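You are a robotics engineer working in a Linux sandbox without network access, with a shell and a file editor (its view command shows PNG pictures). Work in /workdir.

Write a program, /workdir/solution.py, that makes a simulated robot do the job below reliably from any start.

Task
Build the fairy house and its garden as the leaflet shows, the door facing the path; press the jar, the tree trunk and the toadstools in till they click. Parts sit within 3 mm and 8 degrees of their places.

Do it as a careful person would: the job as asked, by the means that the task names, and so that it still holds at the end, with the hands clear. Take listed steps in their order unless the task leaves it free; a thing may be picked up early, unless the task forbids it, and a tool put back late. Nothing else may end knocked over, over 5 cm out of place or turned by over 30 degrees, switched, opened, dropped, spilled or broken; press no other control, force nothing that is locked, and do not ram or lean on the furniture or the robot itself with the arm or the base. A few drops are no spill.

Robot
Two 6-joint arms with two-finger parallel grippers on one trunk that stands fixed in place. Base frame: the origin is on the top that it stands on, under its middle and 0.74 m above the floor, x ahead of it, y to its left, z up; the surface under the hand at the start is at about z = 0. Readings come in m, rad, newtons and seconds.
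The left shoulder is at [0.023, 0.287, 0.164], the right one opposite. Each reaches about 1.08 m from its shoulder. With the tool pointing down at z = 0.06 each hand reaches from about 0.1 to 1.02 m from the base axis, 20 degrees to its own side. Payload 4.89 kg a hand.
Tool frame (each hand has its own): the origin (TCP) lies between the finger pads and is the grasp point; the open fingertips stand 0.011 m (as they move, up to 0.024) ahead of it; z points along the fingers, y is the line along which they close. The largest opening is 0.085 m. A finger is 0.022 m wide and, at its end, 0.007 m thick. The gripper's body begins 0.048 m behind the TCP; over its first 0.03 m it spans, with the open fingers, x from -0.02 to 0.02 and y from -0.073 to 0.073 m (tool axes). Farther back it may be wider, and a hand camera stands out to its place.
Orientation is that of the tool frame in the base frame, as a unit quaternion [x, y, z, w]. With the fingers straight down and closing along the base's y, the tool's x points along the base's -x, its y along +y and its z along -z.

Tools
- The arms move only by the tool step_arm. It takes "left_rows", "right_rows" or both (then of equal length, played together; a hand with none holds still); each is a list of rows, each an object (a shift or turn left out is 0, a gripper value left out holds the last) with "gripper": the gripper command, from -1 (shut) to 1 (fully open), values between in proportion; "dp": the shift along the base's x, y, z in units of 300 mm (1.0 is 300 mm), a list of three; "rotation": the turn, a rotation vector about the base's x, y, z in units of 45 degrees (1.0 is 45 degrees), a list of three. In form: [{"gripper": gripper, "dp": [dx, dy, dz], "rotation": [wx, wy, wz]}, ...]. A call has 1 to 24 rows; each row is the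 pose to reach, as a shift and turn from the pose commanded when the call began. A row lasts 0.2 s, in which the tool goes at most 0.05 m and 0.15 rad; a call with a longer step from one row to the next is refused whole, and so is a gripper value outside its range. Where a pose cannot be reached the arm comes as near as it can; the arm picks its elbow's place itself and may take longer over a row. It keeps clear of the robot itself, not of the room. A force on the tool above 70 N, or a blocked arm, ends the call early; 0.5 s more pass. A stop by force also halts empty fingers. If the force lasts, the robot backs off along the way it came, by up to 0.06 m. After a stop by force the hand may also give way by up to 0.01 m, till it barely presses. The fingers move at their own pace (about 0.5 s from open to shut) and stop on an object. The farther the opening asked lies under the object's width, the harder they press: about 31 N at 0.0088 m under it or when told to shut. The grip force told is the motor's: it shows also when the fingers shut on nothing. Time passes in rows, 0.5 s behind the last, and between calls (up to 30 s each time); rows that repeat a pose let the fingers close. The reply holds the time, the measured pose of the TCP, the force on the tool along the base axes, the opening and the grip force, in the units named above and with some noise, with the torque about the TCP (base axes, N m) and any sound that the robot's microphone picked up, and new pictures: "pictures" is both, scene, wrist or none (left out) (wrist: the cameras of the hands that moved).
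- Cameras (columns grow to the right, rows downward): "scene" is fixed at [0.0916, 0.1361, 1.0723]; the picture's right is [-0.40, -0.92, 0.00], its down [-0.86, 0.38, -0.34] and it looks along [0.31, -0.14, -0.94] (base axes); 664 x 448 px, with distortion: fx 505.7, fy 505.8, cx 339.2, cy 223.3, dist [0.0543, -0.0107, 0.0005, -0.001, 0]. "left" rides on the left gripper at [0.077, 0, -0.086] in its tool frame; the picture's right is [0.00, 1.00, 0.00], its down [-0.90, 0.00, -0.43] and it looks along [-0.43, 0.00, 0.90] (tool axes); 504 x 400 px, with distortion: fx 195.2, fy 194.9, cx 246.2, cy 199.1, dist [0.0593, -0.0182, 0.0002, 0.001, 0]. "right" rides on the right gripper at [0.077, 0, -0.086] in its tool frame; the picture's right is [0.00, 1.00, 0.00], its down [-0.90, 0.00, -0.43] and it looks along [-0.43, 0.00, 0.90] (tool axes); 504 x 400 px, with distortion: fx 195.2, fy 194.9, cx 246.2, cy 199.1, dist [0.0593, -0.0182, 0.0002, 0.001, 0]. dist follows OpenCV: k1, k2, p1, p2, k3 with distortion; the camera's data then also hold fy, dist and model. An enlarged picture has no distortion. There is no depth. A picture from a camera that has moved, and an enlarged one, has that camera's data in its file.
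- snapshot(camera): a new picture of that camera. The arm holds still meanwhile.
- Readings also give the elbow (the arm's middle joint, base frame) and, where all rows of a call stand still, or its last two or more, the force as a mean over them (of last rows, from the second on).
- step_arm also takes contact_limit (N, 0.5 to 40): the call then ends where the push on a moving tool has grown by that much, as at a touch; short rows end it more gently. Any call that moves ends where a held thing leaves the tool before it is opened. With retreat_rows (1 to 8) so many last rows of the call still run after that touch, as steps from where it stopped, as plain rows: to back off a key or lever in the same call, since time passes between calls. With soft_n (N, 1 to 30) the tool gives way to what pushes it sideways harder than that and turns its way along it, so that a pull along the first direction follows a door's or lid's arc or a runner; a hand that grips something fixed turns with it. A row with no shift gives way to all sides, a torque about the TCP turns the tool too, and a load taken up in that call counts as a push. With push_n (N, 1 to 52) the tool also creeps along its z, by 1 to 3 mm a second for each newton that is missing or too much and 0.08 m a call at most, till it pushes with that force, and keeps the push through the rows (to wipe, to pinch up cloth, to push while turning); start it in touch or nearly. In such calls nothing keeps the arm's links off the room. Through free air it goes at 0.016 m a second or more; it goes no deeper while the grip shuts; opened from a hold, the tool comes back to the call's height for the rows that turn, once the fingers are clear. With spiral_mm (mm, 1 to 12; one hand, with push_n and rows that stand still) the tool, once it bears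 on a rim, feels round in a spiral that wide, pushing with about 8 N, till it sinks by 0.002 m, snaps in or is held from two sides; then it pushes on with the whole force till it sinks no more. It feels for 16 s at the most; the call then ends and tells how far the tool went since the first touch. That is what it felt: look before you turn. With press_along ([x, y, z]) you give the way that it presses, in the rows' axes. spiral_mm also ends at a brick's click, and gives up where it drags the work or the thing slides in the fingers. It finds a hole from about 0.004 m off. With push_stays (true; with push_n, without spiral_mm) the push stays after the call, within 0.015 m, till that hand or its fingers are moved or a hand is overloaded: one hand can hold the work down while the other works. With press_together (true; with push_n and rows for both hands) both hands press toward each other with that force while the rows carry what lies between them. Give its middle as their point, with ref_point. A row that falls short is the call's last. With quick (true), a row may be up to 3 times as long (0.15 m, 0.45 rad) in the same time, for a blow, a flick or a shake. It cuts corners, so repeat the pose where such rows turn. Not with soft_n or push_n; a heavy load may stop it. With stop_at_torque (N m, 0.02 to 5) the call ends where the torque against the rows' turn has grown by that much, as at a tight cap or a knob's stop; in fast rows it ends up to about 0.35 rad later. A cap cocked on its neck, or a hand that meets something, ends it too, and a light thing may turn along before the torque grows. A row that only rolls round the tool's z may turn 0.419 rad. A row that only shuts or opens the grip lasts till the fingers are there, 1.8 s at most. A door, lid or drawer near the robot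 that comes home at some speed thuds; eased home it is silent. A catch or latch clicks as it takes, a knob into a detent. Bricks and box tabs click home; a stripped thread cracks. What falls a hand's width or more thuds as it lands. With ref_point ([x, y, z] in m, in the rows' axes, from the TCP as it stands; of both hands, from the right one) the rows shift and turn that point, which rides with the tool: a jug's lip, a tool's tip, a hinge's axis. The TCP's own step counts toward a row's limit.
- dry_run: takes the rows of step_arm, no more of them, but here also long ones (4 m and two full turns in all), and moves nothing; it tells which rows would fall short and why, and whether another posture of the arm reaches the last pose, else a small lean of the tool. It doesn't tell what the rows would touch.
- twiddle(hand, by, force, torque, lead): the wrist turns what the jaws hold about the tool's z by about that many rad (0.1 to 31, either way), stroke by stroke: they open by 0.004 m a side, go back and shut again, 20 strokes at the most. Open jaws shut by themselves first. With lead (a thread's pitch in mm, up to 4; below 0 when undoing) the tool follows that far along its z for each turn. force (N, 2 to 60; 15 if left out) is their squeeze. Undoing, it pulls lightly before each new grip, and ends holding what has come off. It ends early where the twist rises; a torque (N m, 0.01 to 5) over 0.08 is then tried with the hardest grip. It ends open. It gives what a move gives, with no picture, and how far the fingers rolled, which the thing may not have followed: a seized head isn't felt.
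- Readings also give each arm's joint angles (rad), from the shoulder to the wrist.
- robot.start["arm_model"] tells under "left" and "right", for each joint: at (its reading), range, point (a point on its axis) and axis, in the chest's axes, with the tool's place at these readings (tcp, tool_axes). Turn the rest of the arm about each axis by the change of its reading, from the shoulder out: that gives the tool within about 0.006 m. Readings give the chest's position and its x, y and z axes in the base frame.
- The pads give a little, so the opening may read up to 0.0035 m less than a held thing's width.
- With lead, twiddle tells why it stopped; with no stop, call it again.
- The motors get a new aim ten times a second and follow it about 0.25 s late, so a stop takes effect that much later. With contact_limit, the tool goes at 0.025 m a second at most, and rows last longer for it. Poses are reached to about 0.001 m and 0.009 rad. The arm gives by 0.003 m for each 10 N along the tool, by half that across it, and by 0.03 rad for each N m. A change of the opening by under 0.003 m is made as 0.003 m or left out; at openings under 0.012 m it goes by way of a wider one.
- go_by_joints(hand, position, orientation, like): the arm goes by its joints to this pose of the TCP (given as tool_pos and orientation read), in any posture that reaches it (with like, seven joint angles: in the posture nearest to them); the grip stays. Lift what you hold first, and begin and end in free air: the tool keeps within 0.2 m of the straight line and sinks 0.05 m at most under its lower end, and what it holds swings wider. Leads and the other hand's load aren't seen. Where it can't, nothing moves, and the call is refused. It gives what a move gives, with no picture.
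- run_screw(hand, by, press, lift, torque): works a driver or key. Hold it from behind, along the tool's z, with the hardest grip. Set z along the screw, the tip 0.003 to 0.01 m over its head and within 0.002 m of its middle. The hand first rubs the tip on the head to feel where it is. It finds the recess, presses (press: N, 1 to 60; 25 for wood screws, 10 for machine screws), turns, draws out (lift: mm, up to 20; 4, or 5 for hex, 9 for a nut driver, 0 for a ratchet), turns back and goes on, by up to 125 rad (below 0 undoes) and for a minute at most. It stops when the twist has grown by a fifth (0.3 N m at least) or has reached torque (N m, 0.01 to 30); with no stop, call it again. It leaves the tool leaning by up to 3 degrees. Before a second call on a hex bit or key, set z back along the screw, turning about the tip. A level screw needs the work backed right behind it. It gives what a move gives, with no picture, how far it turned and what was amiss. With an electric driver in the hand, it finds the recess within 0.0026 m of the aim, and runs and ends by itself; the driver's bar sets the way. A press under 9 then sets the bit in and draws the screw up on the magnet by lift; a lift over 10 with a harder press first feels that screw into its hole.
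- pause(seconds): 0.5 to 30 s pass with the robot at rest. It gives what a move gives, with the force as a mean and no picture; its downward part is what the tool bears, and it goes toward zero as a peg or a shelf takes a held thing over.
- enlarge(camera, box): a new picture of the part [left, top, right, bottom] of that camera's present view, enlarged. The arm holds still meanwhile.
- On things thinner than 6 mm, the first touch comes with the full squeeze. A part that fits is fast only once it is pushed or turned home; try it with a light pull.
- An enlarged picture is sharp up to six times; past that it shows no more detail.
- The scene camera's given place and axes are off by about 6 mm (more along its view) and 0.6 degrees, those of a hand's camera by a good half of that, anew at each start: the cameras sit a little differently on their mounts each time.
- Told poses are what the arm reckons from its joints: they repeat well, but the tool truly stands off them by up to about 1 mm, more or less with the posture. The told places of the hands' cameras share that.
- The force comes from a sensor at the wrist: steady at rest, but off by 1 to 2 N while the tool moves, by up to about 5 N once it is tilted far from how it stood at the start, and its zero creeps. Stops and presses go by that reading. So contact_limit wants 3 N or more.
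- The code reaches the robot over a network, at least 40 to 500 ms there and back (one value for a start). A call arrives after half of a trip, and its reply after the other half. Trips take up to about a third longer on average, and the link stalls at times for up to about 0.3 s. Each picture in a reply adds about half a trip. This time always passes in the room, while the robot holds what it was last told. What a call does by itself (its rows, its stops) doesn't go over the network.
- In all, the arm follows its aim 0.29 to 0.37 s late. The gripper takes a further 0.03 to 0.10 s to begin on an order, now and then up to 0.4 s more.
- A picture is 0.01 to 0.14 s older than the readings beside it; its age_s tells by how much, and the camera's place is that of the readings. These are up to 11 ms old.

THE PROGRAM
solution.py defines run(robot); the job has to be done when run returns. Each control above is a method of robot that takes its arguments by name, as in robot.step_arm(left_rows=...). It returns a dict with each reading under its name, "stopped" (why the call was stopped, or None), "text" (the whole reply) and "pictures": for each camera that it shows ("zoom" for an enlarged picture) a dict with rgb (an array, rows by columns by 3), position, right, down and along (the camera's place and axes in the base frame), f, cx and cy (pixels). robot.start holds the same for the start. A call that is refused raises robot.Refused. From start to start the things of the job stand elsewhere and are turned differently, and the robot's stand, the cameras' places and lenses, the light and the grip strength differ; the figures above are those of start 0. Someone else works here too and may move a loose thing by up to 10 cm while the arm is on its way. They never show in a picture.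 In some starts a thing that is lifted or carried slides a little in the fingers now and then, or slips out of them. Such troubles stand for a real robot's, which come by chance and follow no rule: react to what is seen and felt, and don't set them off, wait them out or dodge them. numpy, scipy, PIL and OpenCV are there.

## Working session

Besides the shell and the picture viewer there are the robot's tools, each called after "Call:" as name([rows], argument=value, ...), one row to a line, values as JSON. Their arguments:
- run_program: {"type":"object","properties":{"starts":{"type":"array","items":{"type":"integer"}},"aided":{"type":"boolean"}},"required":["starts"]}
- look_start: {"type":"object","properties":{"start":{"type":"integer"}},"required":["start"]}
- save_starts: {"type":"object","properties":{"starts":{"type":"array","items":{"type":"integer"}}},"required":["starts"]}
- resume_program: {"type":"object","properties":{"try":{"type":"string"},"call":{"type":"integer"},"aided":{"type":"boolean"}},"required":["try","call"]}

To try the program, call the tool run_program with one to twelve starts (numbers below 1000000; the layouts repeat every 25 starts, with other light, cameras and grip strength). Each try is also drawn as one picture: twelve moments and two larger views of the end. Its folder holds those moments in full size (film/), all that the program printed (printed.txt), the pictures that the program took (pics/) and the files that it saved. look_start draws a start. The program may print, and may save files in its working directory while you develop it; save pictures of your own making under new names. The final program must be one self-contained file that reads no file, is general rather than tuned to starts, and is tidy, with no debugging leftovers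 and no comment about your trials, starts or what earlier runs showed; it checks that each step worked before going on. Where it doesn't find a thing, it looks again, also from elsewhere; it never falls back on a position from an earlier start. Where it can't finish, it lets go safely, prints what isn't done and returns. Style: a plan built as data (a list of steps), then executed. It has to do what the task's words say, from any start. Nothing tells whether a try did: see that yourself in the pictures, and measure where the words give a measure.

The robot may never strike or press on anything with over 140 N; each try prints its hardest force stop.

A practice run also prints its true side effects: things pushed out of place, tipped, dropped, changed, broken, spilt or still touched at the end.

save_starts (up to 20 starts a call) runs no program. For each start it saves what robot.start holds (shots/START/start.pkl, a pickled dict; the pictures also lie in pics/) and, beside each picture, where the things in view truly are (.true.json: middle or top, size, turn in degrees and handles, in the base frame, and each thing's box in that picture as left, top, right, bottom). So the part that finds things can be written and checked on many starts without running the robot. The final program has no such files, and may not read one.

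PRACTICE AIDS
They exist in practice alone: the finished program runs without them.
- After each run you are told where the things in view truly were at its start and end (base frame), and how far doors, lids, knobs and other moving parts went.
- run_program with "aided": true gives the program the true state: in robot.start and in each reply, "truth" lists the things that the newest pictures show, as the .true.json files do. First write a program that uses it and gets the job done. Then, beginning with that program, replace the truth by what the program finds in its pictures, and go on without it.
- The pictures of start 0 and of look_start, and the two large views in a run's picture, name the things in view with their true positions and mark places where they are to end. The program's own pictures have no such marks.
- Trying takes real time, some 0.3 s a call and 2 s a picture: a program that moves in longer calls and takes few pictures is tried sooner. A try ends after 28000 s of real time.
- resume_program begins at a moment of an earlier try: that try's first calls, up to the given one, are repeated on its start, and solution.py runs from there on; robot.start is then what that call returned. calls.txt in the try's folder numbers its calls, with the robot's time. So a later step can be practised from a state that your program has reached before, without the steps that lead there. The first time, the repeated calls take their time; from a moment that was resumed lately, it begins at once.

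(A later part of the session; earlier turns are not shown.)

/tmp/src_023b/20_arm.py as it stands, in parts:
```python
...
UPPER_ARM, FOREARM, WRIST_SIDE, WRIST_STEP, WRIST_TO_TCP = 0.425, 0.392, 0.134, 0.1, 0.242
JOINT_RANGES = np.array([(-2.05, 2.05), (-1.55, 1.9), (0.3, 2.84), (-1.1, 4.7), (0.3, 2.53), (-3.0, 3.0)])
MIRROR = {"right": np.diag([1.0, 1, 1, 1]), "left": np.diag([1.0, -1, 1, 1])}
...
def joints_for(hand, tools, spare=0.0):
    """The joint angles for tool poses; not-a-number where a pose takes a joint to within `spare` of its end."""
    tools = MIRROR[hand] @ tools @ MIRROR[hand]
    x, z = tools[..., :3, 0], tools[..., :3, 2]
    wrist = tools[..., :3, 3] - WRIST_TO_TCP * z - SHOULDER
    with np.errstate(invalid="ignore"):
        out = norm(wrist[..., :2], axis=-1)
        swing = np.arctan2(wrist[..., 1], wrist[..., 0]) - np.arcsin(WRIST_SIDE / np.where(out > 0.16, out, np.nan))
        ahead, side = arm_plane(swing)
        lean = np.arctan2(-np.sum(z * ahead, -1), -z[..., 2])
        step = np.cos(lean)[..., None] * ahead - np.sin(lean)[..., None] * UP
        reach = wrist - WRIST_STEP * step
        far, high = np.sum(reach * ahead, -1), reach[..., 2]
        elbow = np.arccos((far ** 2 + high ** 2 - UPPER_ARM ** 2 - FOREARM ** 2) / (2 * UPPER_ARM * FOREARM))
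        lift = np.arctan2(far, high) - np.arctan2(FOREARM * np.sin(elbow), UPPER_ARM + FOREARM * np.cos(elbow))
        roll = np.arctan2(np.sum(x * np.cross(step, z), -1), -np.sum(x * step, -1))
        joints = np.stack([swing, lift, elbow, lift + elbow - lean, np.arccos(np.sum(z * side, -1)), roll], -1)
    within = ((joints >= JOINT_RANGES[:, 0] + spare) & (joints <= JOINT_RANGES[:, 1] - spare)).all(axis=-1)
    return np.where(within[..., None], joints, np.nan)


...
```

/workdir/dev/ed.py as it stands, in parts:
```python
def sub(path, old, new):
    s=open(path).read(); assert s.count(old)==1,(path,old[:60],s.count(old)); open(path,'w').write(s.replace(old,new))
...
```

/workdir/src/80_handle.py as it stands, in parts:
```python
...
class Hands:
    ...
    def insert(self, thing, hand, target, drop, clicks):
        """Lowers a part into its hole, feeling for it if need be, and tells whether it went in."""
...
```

```bash
cd /workdir; cat src/45_colour.py src/50_view.py src/60_search.py
```

```text
# ---------------------------------------------------------------- colours

# Mean and spread of redness, blueness and brightness, as `tints` measures them.
COLOURS = {
    "table": ((-0.03, -0.03, 0.05), (0.05, 0.055, 0.33)),
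    "wood": ((0.24, -0.31, -0.07), (0.055, 0.08, 0.3)),
    "lawn": ((-0.35, -0.55, -0.15), (0.07, 0.08, 0.33)),
    "white": ((0.03, -0.04, 0.48), (0.05, 0.055, 0.28)),
    "cream": ((0.06, -0.14, 0.28), (0.05, 0.055, 0.28)),
    "clay": ((0.56, -0.46, -0.4), (0.1, 0.15, 0.45)),
    "bark": ((0.27, -0.18, -0.88), (0.07, 0.08, 0.3)),
    "dark": ((-0.2, -0.3, -1.5), (0.3, 0.3, 0.45)),
    "leaf": ((-0.48, -0.62, -0.6), (0.2, 0.15, 0.38)),
    "red": ((1.0, -0.1, -0.35), (0.25, 0.12, 0.4)),
    "yellow": ((0.18, -0.95, 0.1), (0.08, 0.28, 0.33)),
    "blue": ((-0.67, 0.25, -0.16), (0.22, 0.08, 0.35)),
    "pink": ((0.57, 0.19, 0.09), (0.1, 0.08, 0.35)),
}
COLOUR_INDEX = {name: index for index, name in enumerate(COLOURS)}
COLOUR_INDEX.update(grey=COLOUR_INDEX["table"], paper=COLOUR_INDEX["white"], peg=COLOUR_INDEX["wood"])
MEANS, SPREADS = np.array(list(COLOURS.values()), np.float32).swapaxes(0, 1)
GROUNDS = [COLOUR_INDEX[name] for name in ("table", "wood", "lawn")]
PASSES_FOR = np.eye(len(COLOURS), dtype=np.float32)      # white takes on the tint of what is near it
PASSES_FOR[[COLOUR_INDEX["cream"], COLOUR_INDEX["table"]], COLOUR_INDEX["white"]] = 0.8, 0.3
OPPONENT = np.array([[0.33, 1.0, -0.5], [0.34, -1.0, -0.5], [0.33, 0.0, 1.0]], np.float32)


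def tints(rgb):
    red, green, blue = np.moveaxis(np.log(rgb + np.float32(8)), -1, 0)
    return np.stack([red - green, blue - green, (red + green + blue) / 3], axis=-1)


# ---------------------------------------------------------------- taking pictures

PICTURE = np.array([504, 400])
LEANS = [direction(azimuth, lean) for lean in (14, 27, 45) for azimuth in range(0, 360, 30)] + [UP]
LOOKS = np.array([tool_facing(yaw, pitch) for yaw in range(-180, 180, 20) for pitch in (-30, -15, 0, 15, 30, 45)])


class View:
    """An undistorted picture from a hand's camera, with the pose of the camera and of the hand."""

    def __init__(self, picture, hand, mount, tool, opening):
        self.rgb = np.asarray(picture["rgb"], np.uint8)
        self.focal, self.middle = picture["f"], np.array([picture["cx"], picture["cy"]])
        self.told = shift(*picture["position"])
        self.told[:3, :3] = np.c_[picture["right"], picture["down"], picture["along"]]
        self.camera = self.told @ mount
        self.hand, self.tool, self.opening = hand, tool, opening
        self.smooth = cv2.GaussianBlur(self.rgb.astype(np.float32), (0, 0), 0.9)
        self.size = np.array(self.rgb.shape[1::-1])
        self.spread = np.degrees(np.arctan(norm(self.size) / 2 / self.focal))
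        self.cast = np.zeros(3, np.float32)
        self.balance(self.smooth[::8, ::8].reshape(-1, 3))

    def balance(self, sample):
        """Finds the picture's colour cast and exposure from the large surfaces in it."""
        self.cast[2] = np.median(tints(sample)[:, 2])
        for _ in range(3):
            chances = self.likeness(sample)[:, GROUNDS, None]
            off = tints(sample)[:, None] - self.cast - MEANS[GROUNDS]
            self.cast += np.sum(chances * off, axis=(0, 1)) / (chances.sum() + 0.1 * len(sample))

    @property
    def eye(self):
        return self.camera[:3, 3]

    def project(self, points):
        local = (points - self.eye) @ self.camera[:3, :3]
        return local[..., :2] / np.maximum(local[..., 2:], 0.01) * self.focal + self.middle

    def shows(self, pixels, border=2):
        return ((pixels > border) & (pixels < self.size - 1 - border)).all(axis=-1)

    def ray(self, pixels):
        return np.insert((pixels - self.middle) / self.focal, 2, 1.0, axis=-1) @ self.camera[:3, :3].T

    def likeness(self, rgb):
        """For each pixel, the chance that it shows each of the colours."""
        seen, weights = tints(rgb).reshape(-1, 3) - self.cast, SPREADS ** -2
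        off = seen ** 2 @ weights.T - 2 * seen @ (MEANS * weights).T + np.sum(MEANS ** 2 * weights, axis=1)
        odds = (1 + off / 6) ** -4.5 / SPREADS.prod(axis=1)
        return (odds @ PASSES_FOR / odds.sum(axis=1, keepdims=True)).reshape(*rgb.shape[:-1], -1)


class Eyes:
    def __init__(self, robot, arms):
        self.robot, self.arms, self.room = robot, arms, arms.room
        self.mounts = {hand: np.eye(4) for hand in PARKED}

    def shoot(self, hand, target, radius):
        """An enlarged picture of the ball round a target, from where the hand is."""
        lens, tool = self.robot.start["pictures"][hand], self.arms.tool(hand)
        local = moved(inv(tool @ CAMERA), target)[0]
        half = np.clip(lens["f"] * radius / local[2], PICTURE[1] / 12, PICTURE[1] / 2) * PICTURE / PICTURE[1]
        middle = np.clip(local[:2] / local[2] * lens["f"] + (lens["cx"], lens["cy"]), half, PICTURE - half)
        box = [int(round(edge)) for edge in (*(middle - half), *(middle + half))]
        picture = self.robot.enlarge(camera=hand, box=box)["pictures"]["zoom"]
        return View(picture, hand, self.mounts[hand], tool, self.arms.opening(hand))

    def viewpoint(self, hand, target, radius, distance, taken=(), lean=27, thing=None):
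        """A free tool pose for seeing a target: from a new side, at about this lean, and with little travel."""
        sides = np.array(LEANS)
        cost = np.abs(angle(sides, UP) - lean) / 15 + 2 * self.room.whims(len(sides))
        for view in taken:
            cost = cost + np.maximum(0, 48 - angle(sides, view.eye - target)) / 6
        sight = target + sides[:, None] * np.arange(0.012, 0.25, 0.004)[:, None]
        cost = cost + 3 * sum(~self.room.relief(thing).below(sight, margin, 0) for margin in (0, 0.01))
        tools, costs = [], []
        for (way, way_cost), farther in product(zip(sides, cost), (0, 0.03, 0.06, 0.1)):
            cameras = shift(*(target + way * (distance + farther))) @ LOOKS @ shift(*-CAMERA[:3, 3])
            local = -way @ (cameras @ CAMERA)[:, :3, :3]
            spread = np.degrees(np.arctan(radius / (distance + farther)))
            across, down = np.degrees(np.arctan2(local[:, :2], local[:, 2:])).T
            framed = (down + min(spread, 22) < 6) & (down > -32) & (np.abs(across) < max(40 - spread, 14))
            tools.append(cameras[framed])
            costs.append((way_cost + 20 * farther + np.abs(across) / 40 + np.abs(down + 14) / 40)[framed])
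        tools, costs = np.concatenate(tools), np.concatenate(costs)
        travel = joints_for(hand, tools) - joints_for(hand, self.arms.tool(hand))
        costs = costs + np.nan_to_num(norm(travel, axis=1), nan=99) + angle(tools[:, :3, 2], -UP) / 40
        for best in islice(self.usable(hand, tools, np.argsort(costs), target, radius), 8):
            if self.arms.way(hand, self.arms.tool(hand), tools[best]) is not None:
                return tools[best], costs[best]
        return None, np.inf

    def usable(self, hand, tools, order, target, radius):
        """Goes through the numbers of the tool poses that are free and have the target in sight."""
        for batch in np.array_split(order, len(order) // 50 + 1):
            for opening in (WIDEST, 0):
                batch = batch[self.room.aloft(hand, tools[batch], opening, spare=SPARE)]
            if len(batch):
                yield from batch[self.room.in_sight(hand, tools[batch], target, radius)]

    def look(self, hand, target, radius, distance=0.22, **wishes):
        """Goes to a viewpoint and takes a picture; the other hand takes over if this one cannot get there."""
        tool, cost = self.viewpoint(hand, target, radius, distance, **wishes)
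        if cost > 9:
            other_tool, other_cost = self.viewpoint(OTHER[hand], target, radius, distance, **wishes)
            if other_cost + 4 < cost:
                hand, tool = OTHER[hand], other_tool
        if tool is None:
            raise Setback("no camera can be brought to see the place")
        self.arms.go(hand, tool)
        self.arms.grip(hand, WIDEST)
        return self.shoot(hand, target, radius)


# ---------------------------------------------------------------- searching pictures for a thing

Match = namedtuple("Match", "score pose merit", defaults=(0.0,))
LEVELS = np.float32([0, 0.018, 0.022, 0.032])       # the tops of the table, the boards, the slab and its ring

# The tilts in which a thing may be found, each with the turns about its own axis that look different.
ROUND = (0,)
ATTITUDES = {
    "slab": {0: range(0, 360, 6)},
    "board": {0: range(0, 180, 6)},
    "leaflet": {0: range(-120, -59, 5)},
    "candle": dict.fromkeys((0, 25, 90, 135), ROUND),
    "jar": dict.fromkeys((0, 72, 90, 108, 180), ROUND),
    "yellow toadstool": dict.fromkeys((0, 25, 50, 73, 95, 115, 138, 160, 180), ROUND),
    "red toadstool": dict.fromkeys((0, 25, 50, 73, 95, 115, 138, 160, 180), ROUND),
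    "trunk": dict.fromkeys((0, 70, 90, 110), ROUND),
    "crown": dict.fromkeys((0, 30, 60, 90), ROUND),
    "bird": {0: range(0, 360, 30), 60: (-90, 90), 88: range(-120, 121, 60), 112: range(-120, 121, 60), 145: (-90, 90)},
    "roof": dict.fromkeys((0, 15, 120), ROUND),
    "pot": dict.fromkeys((0, 30, 60, 88, 120, 180), ROUND),
    "fence": {0: range(0, 180, 12), 65: (0,), 90: (0, 90), 115: (0,), 180: range(0, 180, 15)},
    "arch": {0: range(0, 180, 12), 72: (0,), 90: (0, 90), 108: (0,)},
}


@lru_cache(maxsize=None)
def attitudes(kind):
    found = []
    for tilt, rolls in ATTITUDES[kind].items():
        count = max(1, round((30 if kind in ("fence", "arch", "trunk", "jar") else 18) * np.sin(np.radians(tilt))))
        for k, roll in product(range(count), rolls):
            found.append(turn("z", 360 * k / count) @ turn("x", tilt) @ turn("z", roll))
    return found


def level_grid(cell, half):
    steps = np.arange(-half, half + 1) * cell
    return np.stack([*np.meshgrid(steps, steps), np.zeros((len(steps),) * 2)], -1)


def edge_field(channels):
    """The way and the strength of the edges in an image's channels, as the two parts of the doubled angle."""
    across, down = (np.array([cv2.Sobel(channel, cv2.CV_32F, *order, scale=1 / 8) for channel in channels])
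                    for order in ((1, 0), (0, 1)))
    return np.sum([across ** 2 - down ** 2, 2 * across * down], axis=1), np.sum(across ** 2 + down ** 2, axis=0)


def widened(mask, cells=1):
    return cv2.dilate(mask.astype(np.uint8), None, iterations=cells) > 0


class Chart:
    """A view redrawn on a level grid round a point, as evidence of each colour and of edges."""

    def __init__(self, view, centre, cell, half, others):
        self.view, self.centre, self.cell = view, centre, cell
        pixels = view.project(centre + level_grid(cell, half)).astype(np.float32)
        blur = max(0.6, 0.4 * cell * view.focal / norm(centre - view.eye))
        rgb = cv2.remap(cv2.GaussianBlur(view.rgb.astype(np.float32), (0, 0), blur), pixels, None, cv2.INTER_LINEAR,
                        borderMode=cv2.BORDER_REPLICATE)
        layers, numbers, _ = paint(surroundings(view, others), view.project, view.size)
        numbers = cv2.remap(numbers, pixels, None, cv2.INTER_NEAREST, borderValue=-1)
        self.known = np.array([stroke.piece.colour for stroke in layers] + ["none"])[numbers]
        self.seen = view.shows(pixels) & (self.known != "hand")
        self.colours = np.moveaxis(view.likeness(rgb), -1, 0).copy()
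        for name in {stroke.piece.colour for stroke in layers} & set(COLOURS) - {"wood", "lawn"}:
            self.colours[COLOUR_INDEX[name]] *= ~widened(self.known == name)
        self.colours[:, ~self.seen] = self.colours[:, self.seen].mean(axis=1, keepdims=True) if self.seen.any() else 0
        ways, power = edge_field(np.moveaxis(np.log(rgb + 15) @ OPPONENT, -1, 0))
        unexplained = ~widened(~self.seen) & (cv2.dilate(numbers, None) == cv2.erode(numbers, None))
        self.edges = np.array([cv2.GaussianBlur(way * unexplained / (power + 0.045 ** 2), (0, 0), 0.6) for way in ways])

    @cached_property
    def spectra(self):
        return fft.rfft2(np.r_[self.colours, self.edges], [fft.next_fast_len(len(self.seen), real=True)] * 2)

    def response(self, layers, half):
        """How well the strokes fit (about 1 at best), for each level shift that the chart has room for."""
        def flatten(points):
            rays = points - self.view.eye
            hits = self.view.eye + rays * (self.centre[2] - self.view.eye[2]) / np.minimum(rays[:, 2:], -0.02)
            return (hits - self.centre)[:, :2] / self.cell + half

        layers, numbers, _ = paint(layers, flatten, (2 * half + 1,) * 2)
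        inks = np.array([2 * COLOUR_INDEX[stroke.piece.colour] + (stroke.piece.faces is not None) if stroke.own else -1
                         for stroke in layers] + [-1])[numbers]
        present = np.unique(inks[inks >= 0])
        colours, printed = np.divmod(present, 2)
        shifts, size = len(self.seen) - 2 * half, [self.spectra.shape[1]] * 2
        if printed.all():
            return np.zeros((shifts, shifts))
        masks = (inks == present[:, None, None]).astype(np.float32)
        shares = masks.sum(axis=(1, 2)) ** 0.7
        shares = np.where(printed, 0.2, shares / shares[printed == 0].sum())
        bands = [cv2.dilate(mask, None, iterations=3) - mask for mask in masks]
        ways, power = edge_field(masks)
        kernels = [share * (mask / mask.sum() - band / max(band.sum(), 1))
                   for share, mask, band in zip(shares, masks, bands)]
        spectra = fft.rfft2(np.r_[kernels, ways / max(power.sum(), 1)], size).conj() * self.spectra[[*colours, -2, -1]]
        return 0.6 * fft.irfft2(spectra.sum(axis=0), size)[:shifts, :shifts]


def grain(thing):
    """The cell size for charting a thing, and how many cells its image may reach from its middle."""
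    cell = float(np.clip(thing.radius / 22, 0.0009, 0.006))
    return cell, int(min(1.5 * thing.radius + 0.008, thing.radius + 0.03) / cell) + 3


def agreement(thing, pose, views, others):
    """How well the views bear out that a thing has this pose."""
    centre, (cell, half) = moved(pose, thing.middle)[0], grain(thing)
    scores, weights = [], []
    for view in views:
        chart = Chart(view, centre, cell, half, others)
        layers = surroundings(view, others) + strokes(view, thing.pieces, pose, True, others)
        scores.append(chart.response(layers, half)[0, 0])
        weights.append(chart.seen[half // 2:-half // 2, half // 2:-half // 2].mean())
    return float(np.sum(scores) / max(np.sum(weights), 0.7))


def scan(thing, views, others, place, span, ground, count=3):
    """The best few rough poses of a thing that rests within `span` of a place."""
    cell, half = grain(thing)
    reach = int(span / cell)
    offsets = level_grid(cell, reach)
    floor = ground.at(place + offsets).round(3)
    levels = {float(level): widened(floor == level, int(0.008 / cell)) if level == 0 else floor == level
              for level in ([floor.max()] if floor.max() > PERCH else LEVELS) if level in floor}
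    if not (levels and views):
        return []
    centre = np.r_[place[:2], np.mean(list(levels)) + min(thing.middle[2], 0.03) * (thing.kind != "leaflet")]
    charts = [Chart(view, centre, cell, half + reach, others) for view in views]
    cover = sum(cv2.blur(chart.seen.astype(np.float32), (half, half))[half:-half, half:-half] for chart in charts)
    bodies = [piece for piece in thing.pieces if piece.colour != "peg" or piece.middle[2] > PEG_LENGTH]
    matches = []
    for attitude, (level, allowed) in product(attitudes(thing.kind), levels.items()):
        middle, lowest = moved(attitude, thing.middle)[0], moved(attitude, thing.points)[:, 2].min()
        in_hole = level > 0 and attitude[2, 2] > 0.99 and len(bodies) < len(thing.pieces)
        pose = shift(*(centre - middle)[:2], level - lowest - PEG_LENGTH * in_hole) @ attitude
        scores = sum(chart.response(strokes(chart.view, bodies if in_hole else thing.pieces, pose, True), half)
                     for chart in charts) / np.maximum(cover, 0.7)
        best = np.unravel_index(np.where(allowed, scores, -1).argmax(), scores.shape)
        matches.append(Match(scores[best], shift(*offsets[best]) @ pose))
    return sorted(matches, key=lambda match: -match.score)[:count]


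def pinpoint(thing, views, others, place, span, ground, count=3, guesses=()):
    """The best fitted pose of a thing near a place.  Its merit counts its score, clear edges, and being a guess."""
    leeway = FLATLY if thing.kind in SUPPORTS else FREELY if len(views) > 1 else FREELY * (1, 1, 0.1, 1, 1, 1)
    reaches = np.geomspace(np.clip(140 * thing.radius, 3, 10), 0.8, 7)
    rough = [match.pose for match in scan(thing, views, others, place, span, ground, count)]
    best = Match(0.0, None)
    for number, pose in enumerate([*guesses, *rough]):
        fit = refine(thing, pose, views, others, leeway, reaches=reaches)
        score = agreement(thing, fit.pose, views, others)
        merit = score + 0.6 * fit.support + 0.05 * (number < len(guesses))
        if merit > best.merit:
            best = Match(score, fit.pose, merit)
    return best


def hunches(thing, views, others, place, span, count):
    """The places where the views show a patch of the thing's colours that nothing known explains."""
    main = max(thing.pieces, key=lambda piece: piece.size)
    cell, half = 0.003, int(span / 0.003)
    centre, width = np.r_[place[:2], 0.025], max(np.sort(np.ptp(main.points, axis=0))[1] / 4 / cell, 1.5)
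    weights, votes, voters = np.zeros(len(COLOURS), np.float32), 0, 0
    weights[COLOUR_INDEX["cream"]] = 0.3 * any(piece.colour == "cream" for piece in thing.pieces)
    weights[COLOUR_INDEX[main.colour]] = 1
    for view in views:
        chart = Chart(view, centre, cell, half, others)
        explained = widened(chart.known == "paper", 4) | widened(~np.isin(chart.known, ("none", "wood", "lawn")))
        usable = chart.seen & ~explained
        patch = np.tensordot(weights, np.maximum(chart.colours - 0.35, 0), 1) * usable
        patch = cv2.GaussianBlur(patch, (0, 0), width) - cv2.GaussianBlur(patch, (0, 0), 4 * width)
        edginess = cv2.GaussianBlur(norm(chart.edges, axis=0), (0, 0), 2 * width)
        votes, voters = votes + cv2.dilate(patch * edginess, None, iterations=2), voters + usable
    votes = cv2.GaussianBlur(votes / np.maximum(voters, 1.5), (0, 0), 1.5)
    places = []
    while len(places) < count and votes.max() > 0.001:
        row, column = np.unravel_index(votes.argmax(), votes.shape)
        places.append(centre + cell * np.array([column - half, row - half, 0]))
        cv2.circle(votes, (int(column), int(row)), int(max(0.025, 0.9 * thing.radius) / cell), 0, -1)
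    return places


def best_views(views, place, count=3):
    """The sharpest few views of a place, from different sides."""
    chosen = []
    for view in sorted(views, key=lambda view: norm(view.eye - place) / view.focal):
        if (view.shows(view.project(place), 0.02 * view.focal / norm(view.eye - place))
                and all(angle(view.eye - place, other.eye - place) > 15 for other in chosen)):
            chosen.append(view)
    return chosen[:count]
```

```bash
cd /workdir; cat src/55_fit.py src/90_plan.py; ls runs | tail -30; cat dev/s45.py
```

```text
# ---------------------------------------------------------------- fitting shapes to pictures

Stroke = namedtuple("Stroke", "depth piece points own")
Fit = namedtuple("Fit", "pose mount support hidden")
FREELY = np.array([0.01, 0.01, 0.01, 0.3, 0.3, 0.3])
FLATLY = np.array([0.01, 0.01, 1e-6, 1e-6, 1e-6, 0.1])


def strokes(view, pieces, pose, own, others=()):
    """The pieces to be painted: not glass, not those sunk into other things, and no prints that face away."""
    found, depth = [], None
    for piece in pieces:
        middle = moved(pose, piece.middle)[0]
        if piece.faces is None:
            sunk = any(host.faces is None and host.size > piece.size and host.contains(local)
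                       for other in others if norm(other.centre - middle) < other.radius
                       for local in moved(inv(other.pose), middle) for host in other.pieces)
            depth = None if sunk or piece.colour == "glass" else 9.0 if piece.size > 0.15 else norm(middle - view.eye)
        if depth is not None and (piece.faces is None or unit(view.eye - middle) @ pose[:3, :3] @ piece.faces > 0.3):
            found.append(Stroke(depth, piece, moved(pose, piece.points), own))
    return found


def surroundings(view, others):
    """The strokes for the hand and for the other things in a view."""
    near = [other for other in others if angle(ray := other.centre - view.eye, view.ray(view.size / 2))
            < view.spread + 70 * other.radius / norm(ray)]
    found = strokes(view, gripper(round(view.opening, 3)).pieces, view.tool, False)
    for other in near:
        found += strokes(view, other.pieces, other.pose, False, set(near) - {other})
    return found


def paint(layers, project, size):
    """Paints strokes from far to near; gives the image of their numbers (-1 for none) and their outlines."""
    layers = sorted(layers, key=lambda stroke: -stroke.depth)
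    image, hulls = np.full(size[::-1], -1, np.int16), []
    for number, stroke in enumerate(layers):
        pixels = np.clip(project(stroke.points), -2e4, 2e4)
        hulls.append(cv2.convexHull(pixels.astype(np.float32), returnPoints=False)[:, 0])
        cv2.fillConvexPoly(image, np.rint(pixels[hulls[-1]] * 16).astype(np.int32), number, shift=4)
    return layers, image, hulls


def outline(layers, view):
    """Points on the visible outlines of a thing's own strokes, their outward normals and their colours."""
    layers, image, hulls = paint(layers, view.project, view.size)
    colours = np.array([stroke.piece.colour for stroke in layers] + ["none"])
    points, normals, inks = [np.zeros((0, 3))], [np.zeros((0, 2))], [colours[:0]]
    for number, (stroke, hull) in enumerate(zip(layers, hulls)):
        if not stroke.own or len(hull) < 3:
            continue
        corners = stroke.points[np.r_[hull, hull[0]]]
        sides = np.diff(view.project(corners), axis=0)
        run = np.r_[0, np.cumsum(norm(sides, axis=1))]
        stations = np.linspace(0, run[-1], int(min(run[-1] / 4 + 4, 400)), endpoint=False)
        along = np.interp(stations, run, np.arange(len(run)))
        index = along.astype(int)
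        spots = corners[index] + (along - index)[:, None] * (corners[index + 1] - corners[index])
        outward, pixels = unit(sides[index] @ [[0, -1], [1, 0]]), view.project(spots)
        inner, outer = (image[tuple(np.clip(np.rint(pixels + reach * outward), 0, view.size - 1).astype(int).T[::-1])]
                        for reach in (-1.2, 2))
        seen = view.shows(pixels) & (inner == number) & (outer < number) & (colours[outer] != stroke.piece.colour)
        points.append(spots[seen])
        normals.append(outward[seen])
        inks.append(colours[inner[seen]])
    return np.vstack(points), np.vstack(normals), np.concatenate(inks)


def find_edges(view, pixels, normals, inks, reach):
    """How far along its normal the picture's edge lies from each outline pixel, and how clear that edge is."""
    steps = np.linspace(-1, 1, 2 * int(min(reach + 3, 24)) + 1) * (reach + 3)
    track = (pixels[:, None] + steps[:, None] * normals[:, None]).astype(np.float32)
    profile = cv2.remap(view.smooth, track, None, cv2.INTER_LINEAR, borderMode=cv2.BORDER_REPLICATE)
    slope = norm(np.gradient(profile @ OPPONENT, axis=1), axis=-1) / (profile.mean(axis=(1, 2))[:, None] + 25)
    own = view.likeness(profile)[np.arange(len(inks)), :, [COLOUR_INDEX[ink] for ink in inks]]
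    wide = np.pad(own, ((0, 0), (3, 3)), mode="edge")
    worth = slope * (0.25 + np.maximum(wide[:, :-6] - wide[:, 6:], -0.2)) * np.exp(-0.5 * (steps / reach * 1.3) ** 2)
    worth[:, 1:-1] *= (slope[:, 1:-1] >= slope[:, :-2]) & (slope[:, 1:-1] >= slope[:, 2:])
    best, rows = worth[:, 1:-1].argmax(axis=1) + 1, np.arange(len(pixels))
    before, peak, after = (slope[rows, best + k] for k in (-1, 0, 1))
    fraction = np.clip(0.5 * (before - after) / np.minimum(before - 2 * peak + after, -1e-9), -0.5, 0.5)
    return steps[best] + fraction * (steps[1] - steps[0]), np.clip(worth[rows, best] / 0.02, 0, 1)


def refine(thing, pose, views, others, leeway=FREELY, frame=None, reaches=(4, 3, 2, 1.2, 0.8, 0.8), mount_leeway=1e-6):
    """Moves a thing's outline onto the edges in the views.

    `leeway` is how far it may be expected to shift along and turn about the axes of `frame`;
    `mount_leeway` is the same for the camera on its mount.  Gives the pose, the mount's change,
    the share of the outline that has a clear edge under it, and whether hardly any outline shows.
    """
    frame = shift(*moved(pose, thing.middle)[0]) if frame is None else frame
    stiffness = np.r_[leeway, np.broadcast_to(mount_leeway, 6)] ** -2.0
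    change, start, cameras, support, weights = np.zeros(12), pose, [view.camera for view in views], 0.0, []
    settings = [surroundings(view, others) for view in views]
    for reach in reaches:
        rows, misses, weights, scales = [], [], [], []
        for view, setting in zip(views, settings):
            points, normals, inks = outline(setting + strokes(view, thing.pieces, pose, True, others), view)
            if len(points) == 0:
                continue
            local = moved(inv(view.camera), points)
            density = view.focal / local[:, 2]
            miss, clear = find_edges(view, view.project(points), normals, inks, max(reach * MM * density.mean(), 2.0))
            pull = np.c_[normals, -np.sum(normals * local[:, :2], axis=1) / local[:, 2]]
            framed = pull @ view.camera[:3, :3].T @ frame[:3, :3]
            rows.append(np.c_[framed, np.cross(moved(inv(frame), points), framed), -pull, -np.cross(local, pull)])
            misses.append(miss / density)
            weights.append(clear)
            scales.append(np.maximum(0.3 * reach * MM, 0.6 / density))
        if not rows:
            break
        rows, misses, weights, scales = map(np.concatenate, (rows, misses, weights, scales))
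        step = np.zeros(12)
        for _ in range(6):
            trusted = rows.T * (weights / (1 + ((misses - rows @ step) / scales) ** 2) / (3 * scales) ** 2)
            step = np.linalg.solve(trusted @ rows + np.diag(stiffness), trusted @ misses - stiffness * change)
        change += step
        support = float(np.sum(weights * (np.abs(misses - rows @ step) < 2 * scales)) / max(len(weights), 40))
        pose = frame @ twist(change[:6]) @ inv(frame) @ start
        for view, camera in zip(views, cameras):
            view.camera = camera @ twist(change[6:])
    return Fit(pose, twist(change[6:]), support, len(weights) < 25)


# ---------------------------------------------------------------- the plan

# A step: the part, its seat on the slab (millimetres, degrees), what it sits on, and whether it clicks in.
Step = namedtuple("Step", "name kind at height yaw host clicks", defaults=(0, "slab", False))
PLAN = [
    Step("candle", "candle", RING, 28.5),
    Step("jar", "jar", RING, 22, clicks=True),
    Step("yellow toadstool", "yellow toadstool", STOOL_SEATS[0], 11, clicks=True),
    Step("front red toadstool", "red toadstool", STOOL_SEATS[1], 11, clicks=True),
    Step("back red toadstool", "red toadstool", STOOL_SEATS[2], 11, clicks=True),
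    Step("tree trunk", "trunk", TRUNK_SEAT, 11, clicks=True),
    Step("tree crown", "crown", TRUNK_SEAT, 62, host="tree trunk"),
    Step("bird", "bird", TRUNK_SEAT, 89, host="tree crown"),
    Step("roof", "roof", RING, 92, host="jar"),
    Step("chimney pot", "pot", RING, 131, host="roof"),
    Step("left side fence", "fence", (-107, -14), 11, 90),
    Step("left front fence", "fence", (-72, -68), 11),
    Step("right front fence", "fence", (72, -68), 11),
    Step("right side fence", "fence", (107, -14), 11, 90),
    Step("arch", "arch", (0, -68), 11),
]
SAME_TURNS = {"jar": (0,), "bird": (0,), "fence": (0, 180), "arch": (0, 180)}
HIDDEN_AT_THE_END = ("candle", "jar", "trunk")
NEAR_ENOUGH, STRAIGHT_ENOUGH = 0.003, 8
STRICTNESS = (0.7,) * 5 + (1,) * 7                  # for each attempt at a step, the share of these that is accepted
TROUBLES = (Setback, ValueError, IndexError, cv2.error)


class Builder:
    def __init__(self, robot):
        supports = [Thing(name, name.split()[-1]) for name in ("slab", "leaflet", "left board", "right board")]
        self.room = Room(supports + [Thing(step.name, step.kind) for step in PLAN])
        self.arms = Arms(robot, self.room)
        self.finder = Finder(Eyes(robot, self.arms))
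        self.planner, self.hands = Planner(self.arms), Hands(self.finder)

    def seats(self, step):
        seat = self.room.slab.pose @ shift(*np.r_[step.at, step.height] * MM) @ turn("z", step.yaw)
        return [seat @ turn("z", yaw) for yaw in SAME_TURNS.get(step.kind, ANY_TURN)]

    def misfit(self, step):
        """The seat that suits a part's turn best, the shift of the part's middle from it, and the angle."""
        thing = self.room.things[step.name]
        turned, seat = min(((np.degrees(norm(gap(seat, thing.pose)[1])), seat) for seat in self.seats(step)),
                           key=lambda pair: pair[0])
        if step.kind not in SAME_TURNS or thing.clicked and not thing.facing_known:
            turned = angle(thing.pose[:3, 2], UP)
        elif not thing.facing_known:
            turned = 180
        return seat, thing.centre - moved(seat, thing.middle)[0], turned

    def sits_well(self, step, strictness):
        _, offset, turned = self.misfit(step)
        return norm(offset) < strictness * NEAR_ENOUGH and turned < strictness * STRAIGHT_ENOUGH

    def advance(self, step, strictness):
        """Looks at a part and does the next thing that it needs; tells whether it was found in its seat."""
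        thing = self.room.things[step.name]
        self.finder.locate(thing)
        if not self.sits_well(step, strictness) and norm(self.misfit(step)[1]) < 0.008:
            self.finder.check_slab()
        seat, offset, turned = self.misfit(step)
        over_its_hole = norm(offset[:2]) < 0.008 and turned < 25 and thing.pose[2, 2] > 0.98
        in_its_hole = over_its_hole and abs(offset[2]) < 0.0015
        if self.sits_well(step, strictness) and thing.clicked == step.clicks:
            thing.built = True
        elif over_its_hole and step.clicks and (offset[2] > 0.0015 or not thing.clicked) and offset[2] < 0.009:
            self.hands.press_home(thing)
        elif in_its_hole and (move := self.planner.finishing_move(thing, thing.pose, [seat])):
            self.hands.adjust(thing, move)
        else:
            self.carry(step, thing)
        return thing.built

    def carry(self, step, thing):
        """Takes a part to its seat or to a better place to start from, or else makes room round it."""
        thing.clicked, seats = False, self.seats(step)
        if move := self.planner.plan(thing, seats if thing.facing_known else self.planner.rests(thing, [np.eye(4)])):
            into_seat = norm(move.end[:3, 3] - seats[0][:3, 3]) < max(DROPS) + MM
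            return self.hands.transfer(thing, move, step if into_seat else None)
        for other in self.room.neighbours(thing):
            if self.finder.examine(other) and (move := self.planner.aside(other)):
                return self.hands.transfer(other, move)
        return self.hands.shove(thing, *self.planner.shove(thing))

    def build(self, step):
        self.room.things[step.name].built, self.room.whim = False, 0.0
        for strictness in STRICTNESS:
            try:
                if self.advance(step, strictness):
                    return
            except TROUBLES as trouble:
                print(f"{step.name}: {trouble}; trying again")
                self.room.whim += 0.4
                self.recover(step)
        raise Setback(f"the {step.name} could not be put in its place")

    def recover(self, step):
        """Gets the hand clear and checks what else may have moved."""
        thing = self.room.things[step.name]
        with suppress(*TROUBLES):
            self.hands.get_clear()
            self.arms.park()
            self.finder.check_slab()
            if thing.pose is not None:
                self.finder.look_round(thing.centre)

    def prepare(self):
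        self.arms.clear_the_table()
        for attempts_left in (2, 1, 0):
            try:
                return self.finder.map_the_table()
            except TROUBLES:
                self.room.whim += 0.8
                if not attempts_left:
                    raise

    def inspect(self):
        """The steps whose parts no longer seem to sit in their places."""
        views = self.finder.check_slab()
        parts = [(step, self.room.things[step.name]) for step in PLAN if step.kind not in HIDDEN_AT_THE_END]
        return [step for step, part in parts if agreement(part, part.pose, views, self.room.known(part)) < LIKELY]


def run(robot):
    builder = Builder(robot)
    try:
        builder.prepare()
        for step in PLAN:
            builder.build(step)
        for step in builder.inspect():
            builder.build(step)
        print("The fairy house and its garden are built.")
    except TROUBLES as trouble:
        print(f"Stopped: {trouble}. Not done:", ", ".join(part.name for part in builder.room.parts if not part.built))
    with suppress(*TROUBLES):
        builder.hands.get_clear()
        builder.arms.park()
023_start3
023_start38
023_start46
023_start52
023_start7
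024_start26
024_start28
024_start31
024_start32
024_start35
024_start41
024_start42
024_start43
024_start47
024_start48
024_start49
024_start77
025_start26
026_start29
026_start30
026_start33
026_start34
026_start36
026_start37
026_start39
026_start40
026_start45
026_start50
026_start63
026_start71
from s24 import *
import solution as S
R=pickle.load(open('/workdir/runs/026_start37/rec.pkl','rb'))['rec']
print(JOINT_RANGES.round(2).tolist()); T=R[10]['tool']; S.JOINT_RANGES=JOINT_RANGES*0+(-9,9); print(T.round(3),S.joints_for('left',T), 'out',norm((MIRROR['left']@T@MIRROR['left'])[:3,3]-WRIST_TO_TCP*(MIRROR['left']@T@MIRROR['left'])[:3,2]-SHOULDER))
w=(MIRROR['left']@T@MIRROR['left']); print(norm((w[:3,3]-WRIST_TO_TCP*w[:3,2]-SHOULDER)[:2]))
ims=[]
for run in ('024_start42','026_start45','024_start41','026_start29'):
    R=pickle.load(open(f'/workdir/runs/{run}/rec.pkl','rb'))['rec']; L=[t[2] for t in R[-1]['things'] if t[0]=='leaflet'][0]
    u,v=np.meshgrid(np.linspace(-210,210,840),np.linspace(.5,.0,300)); P=moved(L,np.stack([u,135*v,265*v],-1).reshape(-1,3)*MM); S_=[]
    for r in R[:20]:
        C=r['camera']; loc=(P-C[:3,3])@C[:3,:3]; px=loc[:,:2]/loc[:,2:]*r['f']+r['middle']
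        ok=((px>0)&(px<(503,399))).all(1)&(loc[:,2]>0)
        if r['tag'].startswith('find_slab') or ok.mean()<.05: continue
        im=cv2.remap(cv2.imdecode(np.frombuffer(r['png'],'u1'),1),px.reshape(300,840,2).astype('f4'),None,cv2.INTER_CUBIC).astype('f4'); im[~ok.reshape(300,840)]=np.nan; S_.append(im)
    im=np.nan_to_num(np.nanmedian(S_,0)).clip(0,255).astype('u1')
    for x in range(20,840,100): cv2.line(im,(x,0),(x,8),(255,0,0)); cv2.putText(im,str(x//2-210),(x,20),0,.4,(255,0,0))
    for y in range(0,300,60): cv2.line(im,(0,y),(8,y),(255,0,0)); cv2.putText(im,'%.1f'%(.5-y/600),(10,y+4),0,.4,(255,0,0))
    ims.append(im)
montage(ims,2)
```

```bash
cd /workdir; python3 - <<'E'
import sys; sys.path.insert(0,'dev')
from ed import *
sub('src/20_arm.py','''        out = norm(wrist[..., :2], axis=-1)
        swing = np.arctan2(wrist[..., 1], wrist[..., 0]) - np.arcsin(WRIST_SIDE / np.where(out > 0.16, out, np.nan))
''','''        out = norm(wrist[..., :2], axis=-1)
        out = np.where(out > NEAREST_WRIST + spare / 8, out, np.nan)
        swing = np.arctan2(wrist[..., 1], wrist[..., 0]) - np.arcsin(WRIST_SIDE / out)
''')
sub('src/20_arm.py','''JOINT_RANGES =''','''NEAREST_WRIST = 0.16                            # from the vertical through the shoulder
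JOINT_RANGES =''')
E
./build.sh dev/rec.py; cat dev/s24.py dev/load.py dev/rec.py dev/s17.py; grep -v hunch runs/026_start40/log.txt | cut -c1-170 | head -60
```

```text
2088 solution.py
from load import *
def loadsome(run,idx):
    R=pickle.load(open(f'/workdir/runs/{run}/rec.pkl','rb'))['rec']; out=[]
    for i in idx:
        r=R[i-1]; T=r['told']; v=View(dict(rgb=cv2.imdecode(np.frombuffer(r['png'],'u1'),1),f=r['f'],cx=r['middle'][0],cy=r['middle'][1],position=T[:3,3],right=T[:3,0],down=T[:3,1],along=T[:3,2]),r['hand'],inv(T)@r['camera'],r['tool'],r['opening']); v.rec=r; v.truth=r['truth']; out.append(v)
    return out
def room_at(run,i):
    R=pickle.load(open(f'/workdir/runs/{run}/rec.pkl','rb'))['rec']
    return Room([Thing(n,k,p) for n,k,p in R[i-1]['things']])
if __name__=='__main__':
  ims=[]
  for run,idx in (('016_start2',(84,85)),('016_start2',(90,91)),('016_start13',(103,104))):
    V=loadsome(run,idx); room=room_at(run,idx[-1]+1); th=room.things['bird']; others=room.known(th); res=[]
    for roll in range(0,360,15):
        f=refine(th,th.pose@turn('z',roll),V,others,FREELY,reaches=np.geomspace(3,.8,7)); sc=agreement(th,f.pose,V,others)
        res.append((sc+.6*f.support,sc,f.support,heading(f.pose[2,:3]),f.pose))
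    print(run,[t['yaw'] for t in V[-1].truth if 'bird' in t['name']],' '.join('%.2f/%.2f/%.0f'%r[1:4] for r in sorted(res,key=lambda r:-r[0])[:9]))
    best=max(res,key=lambda r:r[0])[-1]
    for v in V: ims.append(draw(v,th,best,others,(255,0,0),k=2)[200:600,300:700])
  montage(ims,3)
import pickle,glob,sys,cv2,numpy as np
sys.path.insert(0,'/workdir'); sys.path.insert(0,'/workdir/dev')
from solution import *
def load(path):
    d=pickle.load(open(path+'/rec.pkl','rb')); out=[]
    for r in d['rec']:
        T=r['told']; v=View(dict(rgb=cv2.imdecode(np.frombuffer(r['png'],'u1'),1),f=r['f'],cx=r['middle'][0],cy=r['middle'][1],position=T[:3,3],right=T[:3,0],down=T[:3,1],along=T[:3,2]),r.get('hand',r['tag'].split()[-1]),inv(T)@r['camera'],r['tool'],r['opening'])
        v.tag=r['tag']; v.truth=r.get('truth'); v.rec=r; out.append(v)
    return out,d['truth']
def montage(ims,cols,scale=1,out='/workdir/dev/a.png',tags=None):
    o=[]
    for i,im in enumerate(ims):
        im=np.ascontiguousarray(im[:,:,::-1])
        if scale!=1: im=cv2.resize(im,None,fx=scale,fy=scale,interpolation=cv2.INTER_AREA if scale<1 else cv2.INTER_CUBIC)
        if tags: cv2.putText(im,tags[i],(2,11),0,0.4,(0,255,255),1)
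        o.append(im)
    H=max(i.shape[0] for i in o); W=max(i.shape[1] for i in o)
    o=[cv2.copyMakeBorder(i,0,H-i.shape[0],0,W-i.shape[1],0) for i in o]
    while len(o)%cols: o.append(np.zeros_like(o[0]))
    cv2.imwrite(out,np.vstack([np.hstack(o[i:i+cols]) for i in range(0,len(o),cols)]))
STARTS=[0,1,2,3,6,7,8,9,10,13,16,21]
def draw(v,thing,pose,others=(),col=(0,255,255),im=None,k=1):
    im=(v.rgb.copy() if k==1 else cv2.resize(v.rgb,None,fx=k,fy=k,interpolation=cv2.INTER_CUBIC)) if im is None else im
    pts,n,inks=outline(surroundings(v,others)+strokes(v,thing.pieces,pose,True,others),v)
    for p in (v.project(pts)+0.5)*k-0.5: cv2.circle(im,tuple(np.rint(p*16).astype(int)),10,col,-1,cv2.LINE_AA,4)
    return im
CAL=np.array([0.003]*3+[0.006]*3)
def calibrate(V,truth):
    things=truth_things(truth); slab=[t for t in things if t.kind=='slab'][0]; out={}
    for h in('left','right'):
        vs=[v for v in V if v.hand==h and v.tag.startswith('cal')]
        p,m,_=refine(slab,slab.pose,vs,[],FLATLY,reaches=(7,6,4,3,2,1.2,0.8,0.8),mount_leeway=CAL)
        for v in V:
            if v.hand==h: v.camera=v.told@m
        out[h]=p,m
    return things,slab,out
def vec(T): return np.r_[T[:3,3]*1000,np.degrees(cv2.Rodrigues(T[:3,:3])[0][:,0])]
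def fitted(starts=None):
    for s,sup,out,m in pickle.load(open('/workdir/dev/fits.pkl','rb')):
        if starts is not None and s not in starts: continue
        V,truth=load(f'/workdir/runs/011_start{s}')
        for v in V: v.camera=v.told@m[v.hand]
        parts=[]
        for i,sc,k,p,tp,dt in out:
            if p is None: continue
            th=Thing(k,k,p); th.views=[v for v in V if v.tag.startswith('close') and v.tag.split()[-2]==str(i)]; th.true=tp; parts.append(th)
        yield s,V,[Thing(k,k,p) for k,p in sup],parts


# ---- dev only: recording
import sys, pickle, time, traceback
REC=[]; PR=[]; XY=[]; STATE={'robot':None,'tag':'','truth':None,'b':None}
def log(*a):
    b=STATE['b']; print('%6.1f'%b.arms.reading['t'],*a,file=LOG,flush=True)
def V6(T): return np.r_[T[:3,3]*1000,np.degrees(cv2.Rodrigues(T[:3,:3])[0][:,0])].round(1).tolist()
def desc(th,pose=None):
    pose=th.pose if pose is None else pose
    if pose is None: return 'None'
    return '%s tilt %.0f dir %.0f yaw %.0f'%((moved(pose,th.middle)[0]*1000).round(1).tolist(),angle(pose[:3,2],UP),heading(pose[:3,2]),heading(pose[:3,0]))
KINDS={'garden slab':'slab','small electric candle':'candle','spotted roof':'roof','chimney pot':'pot','tree crown':'crown','little bird':'bird','picket fence':'fence','garden arch':'arch','cottage jar':'jar','tree trunk':'trunk','toadstool':'red toadstool'}
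def truth_things(truth):
    out=[]
    for t in truth:
        if t['name'] in KINDS:
            th=Thing(KINDS[t['name']],KINDS[t['name']]); R=turn('z',float(t['yaw']))@turn('x',float(t['tilt'])); th.pose=shift(*t['centre'])@R@shift(*-th.middle); out.append(th)
    return out
def vs_truth(th,pose=None):
    pose=th.pose if pose is None else pose
    if pose is None or not STATE['truth']: return ''
    c=moved(pose,th.middle)[0]; L=[t for t in STATE['truth'] if KINDS.get(t['name'],'').split()[-1:]==th.kind.split()[-1:]]
    if not L: return '| not in truth'
    t=min(L,key=lambda t:norm(c-t['centre'])); return '| err %s true tilt %s yaw %s'%(((c-t['centre'])*1000).round(1).tolist(),t['tilt'],t['yaw'])
class Spy:
    def __init__(s,r): s.r=r; s.start=r.start; s.Refused=r.Refused; s.n=0
    def enlarge(s,**k):
        s.n+=1; o=s.r.enlarge(**k); STATE['truth']=o.get('truth'); return o
    def step_arm(s,**k):
        if STATE['b'].arms.reading['t']>2300: raise TimeoutError
        s.n+=1; o=s.r.step_arm(**k); h='left' if 'left_rows' in k else 'right'
        extra=[l[:110] for l in o.get('text','').split('\n') if l.startswith(('heard','the ')) ]
        if STATE['tag'].startswith('press '): PR.append('%.1f/%s%s'%(o[h+'_tool_pos'][2]*1000,','.join('%.0f'%x for x in np.array(o[h+'_force'])-STATE['b'].arms.idle_force),' SNAP' if extra else '')); XY.append(o[h+'_tool_pos'][:2])
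        if o['stopped'] or extra and not STATE['tag'].startswith('press ') or 'push_n' in k: print('%6.1f'%o['t'],'   #%d'%s.n,{a:b for a,b in k.items() if 'rows' not in a and a!='press_along'},np.round(np.array(o[h+'_tool_pos'])*1000,1).tolist(),o[h+'_force'],o[h+'_width'],(o['stopped'] or '').replace('the force on the tool changed by as much as was asked','touch')[7:100],extra,file=LOG,flush=True)
        return o
def wrap(cls,name,before=None,after=None):
    f=getattr(cls,name)
    def g(self,*a,**k):
        old=STATE['tag']; STATE['tag']=name+' '+(a[0].name if a and hasattr(a[0],'name') else '') if name not in('shoot','lower','grip') else old
        if before: before(self,*a,**k)
        try: r=f(self,*a,**k)
        except Setback as e: log('  !',name,e); raise
        finally: STATE['tag']=old
        if after: after(self,r,*a,**k)
        return r
    setattr(cls,name,g)
def _shot(self,v,*a,**k):
    REC.append(dict(tag=STATE['tag'],hand=v.hand,png=cv2.imencode('.png',v.rgb)[1].tobytes(),f=v.focal,middle=v.middle,told=v.told,camera=v.camera,tool=v.tool,opening=v.opening,truth=STATE['truth'],t=self.arms.reading['t'],n=self.robot.n,things=[(t.name,t.kind,None if t.pose is None else t.pose.copy()) for t in self.room.things.values()]))
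wrap(Eyes,'shoot',after=_shot)
LAST={}
_pin,_ref=pinpoint,refine
def pinpoint(*a,**k):
    m=_pin(*a,**k); LAST['score']=m.score
    if STATE['tag'].startswith(('search','find_support')): log('    hunch',a[0].kind,'%.2f'%m.score,desc(a[0],m.pose) if m.pose is not None else None)
    return m
def refine(*a,**k):
    f=_ref(*a,**k); LAST['support']=f.support; LAST['fit']=f; LAST['from']=a[1]; return f
wrap(Finder,'examine',after=lambda s,r,th:log('examine',th.name,'pic',len(REC),'%.2f'%LAST['score'],desc(th),th.facing_known,vs_truth(th)))
wrap(Finder,'track',after=lambda s,r,th,*a:log('track',th.name,'pic',len(REC),'sup %.2f'%LAST['support'],'moved',((th.centre-moved(LAST['from'],th.middle)[0])*1000).round(1).tolist(),vs_truth(th)))
wrap(Finder,'in_hand',after=lambda s,r,th,h,g,ro:log('in_hand',th.name,'pic',len(REC),'sup %.2f'%LAST['support'],'foot moved',((s.arms.tool(h)@inv(r)-s.arms.tool(h)@inv(g))[:3,3]*1000).round(1).tolist(),'rot %.0f'%norm(V6(inv(r)@g)[3:]),'belief',vs_truth(th,s.arms.tool(h)@inv(g)).split('true')[0],'seen',vs_truth(th,s.arms.tool(h)@inv(r))))
wrap(Finder,'calibrate',after=lambda s,r,h:log('calibrate',h,len(r),'sup %.2f'%LAST['support'],V6(s.eyes.mounts[h]),desc(s.room.slab),vs_truth(s.room.slab)))
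for _n in('search','find_support','find_slab','look_round','search_everywhere'): wrap(Finder,_n)
wrap(Finder,'check_slab',after=lambda s,r:log('check_slab','sup %.2f'%LAST['support'],desc(s.room.slab),vs_truth(s.room.slab)))
wrap(Finder,'map_the_table',after=lambda s,r:[log('mapped',t.name,desc(t)) for t in s.room.things.values()])
def _plan(name):
    return lambda s,th,m,*a:log(name,th.name,'#%d'%s.arms.robot.n,m.hand,'cost %.1f'%m.cost,'w %.0f'%(m.family.width*1000),'open %.0f/%.0f'%(m.pick_opening*1000,m.put_opening*1000),'lean %.0f/%.0f'%tuple(angle((p@m.grip)[:3,2],-UP) for p in(th.pose,m.end)),'to',desc(th,m.end),'SEAT' if a and a[0] else '')
wrap(Hands,'transfer',before=_plan('PLAN')); wrap(Hands,'adjust',before=_plan('ADJUST'))
_rc=Builder.recover
def _recover(self,step):
    if sys.exc_info()[0] is not Setback: log(traceback.format_exc())
    _rc(self,step)
Builder.recover=_recover
wrap(Arms,'lower',after=lambda s,r,h,p:log('  lower short %.1f'%(r*1000)))
wrap(Hands,'pick_up',after=lambda s,r,th,m,**k:log('  holding %.1f %.0f N'%(s.arms.opening(m.hand)*1000,s.arms.reading[m.hand+'_gripper_force'])))
wrap(Arms,'press',before=lambda s,h,f,t:(PR.clear(),XY.clear(),XY.append(s.tool(h)[:2,3]),PR.append('%.1f'%(s.tool(h)[2,3]*1000))),after=lambda s,r,h,f,t:log('  press',f,'%.1f:'%(t*1000),' '.join(PR),'drift',((np.array(XY[-1])-XY[0])*1000).round(1).tolist()))
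wrap(Hands,'shove',before=lambda s,th,h,a,b:log('SHOVE',th.name,h,V6(a),V6(b)[:3]))
wrap(Hands,'press_home',before=lambda s,th:log('PRESS',th.name))
wrap(Builder,'build',after=lambda s,r,st:log('BUILT',st.name,(s.misfit(st)[1]*1000).round(1).tolist(),'%.1f'%s.misfit(st)[2],'cpu %.0f'%time.process_time()))
wrap(Builder,'inspect',after=lambda s,r:log('inspect',[x.name for x in r]))
_init=Builder.__init__
def _i(self,robot): _init(self,robot); STATE['b']=self
Builder.__init__=_i
_run=run
def run(robot):
    global LOG
    LOG=open('log.txt','w')
    try: _run(Spy(robot))
    except Exception: traceback.print_exc(); print(traceback.format_exc(),file=LOG)
    finally: LOG.close(); pickle.dump(dict(rec=REC,truth=robot.start.get('truth')),open('rec.pkl','wb')); print(len(REC),'pictures, t',STATE['b'].arms.reading['t'],'cpu %.0f'%time.process_time())
import sys,pickle,cv2,numpy as np
def pics(spec,out='a.png',cols=4,scale=.7):
    ims=[]
    for run,idx in spec:
        R=pickle.load(open(f'/workdir/runs/{run}/rec.pkl','rb'))['rec']
        for i in idx:
            im=cv2.imdecode(np.frombuffer(R[i-1]['png'],np.uint8),1)[...,::-1].copy(); im=cv2.resize(im,None,fx=scale,fy=scale,interpolation=cv2.INTER_AREA)
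            cv2.putText(im,f"{run[4:]} {i} {R[i-1]['tag'][:18]}",(3,12),0,.42,(0,0,255),1); ims.append(im)
    H=max(i.shape[0] for i in ims);W=max(i.shape[1] for i in ims)
    ims=[np.pad(i,((0,H-i.shape[0]),(0,W-i.shape[1]),(0,0))) for i in ims]
    while len(ims)%cols: ims.append(ims[0]*0)
    cv2.imwrite('/workdir/dev/'+out,np.vstack([np.hstack(ims[i:i+cols]) for i in range(0,len(ims),cols)]))
if __name__=='__main__':
    a=sys.argv[1:]; pics([(a[i],list(map(int,a[i+1].split(',')))) for i in range(0,len(a),2)])
  45.5   ! find_slab the slab and the leaflet are not to be seen
  45.5   ! map_the_table the slab and the leaflet are not to be seen
  83.5   ! find_slab the slab and the leaflet are not to be seen
  83.5   ! map_the_table the slab and the leaflet are not to be seen
 122.1   ! find_slab the slab and the leaflet are not to be seen
 122.1   ! map_the_table the slab and the leaflet are not to be seen
```

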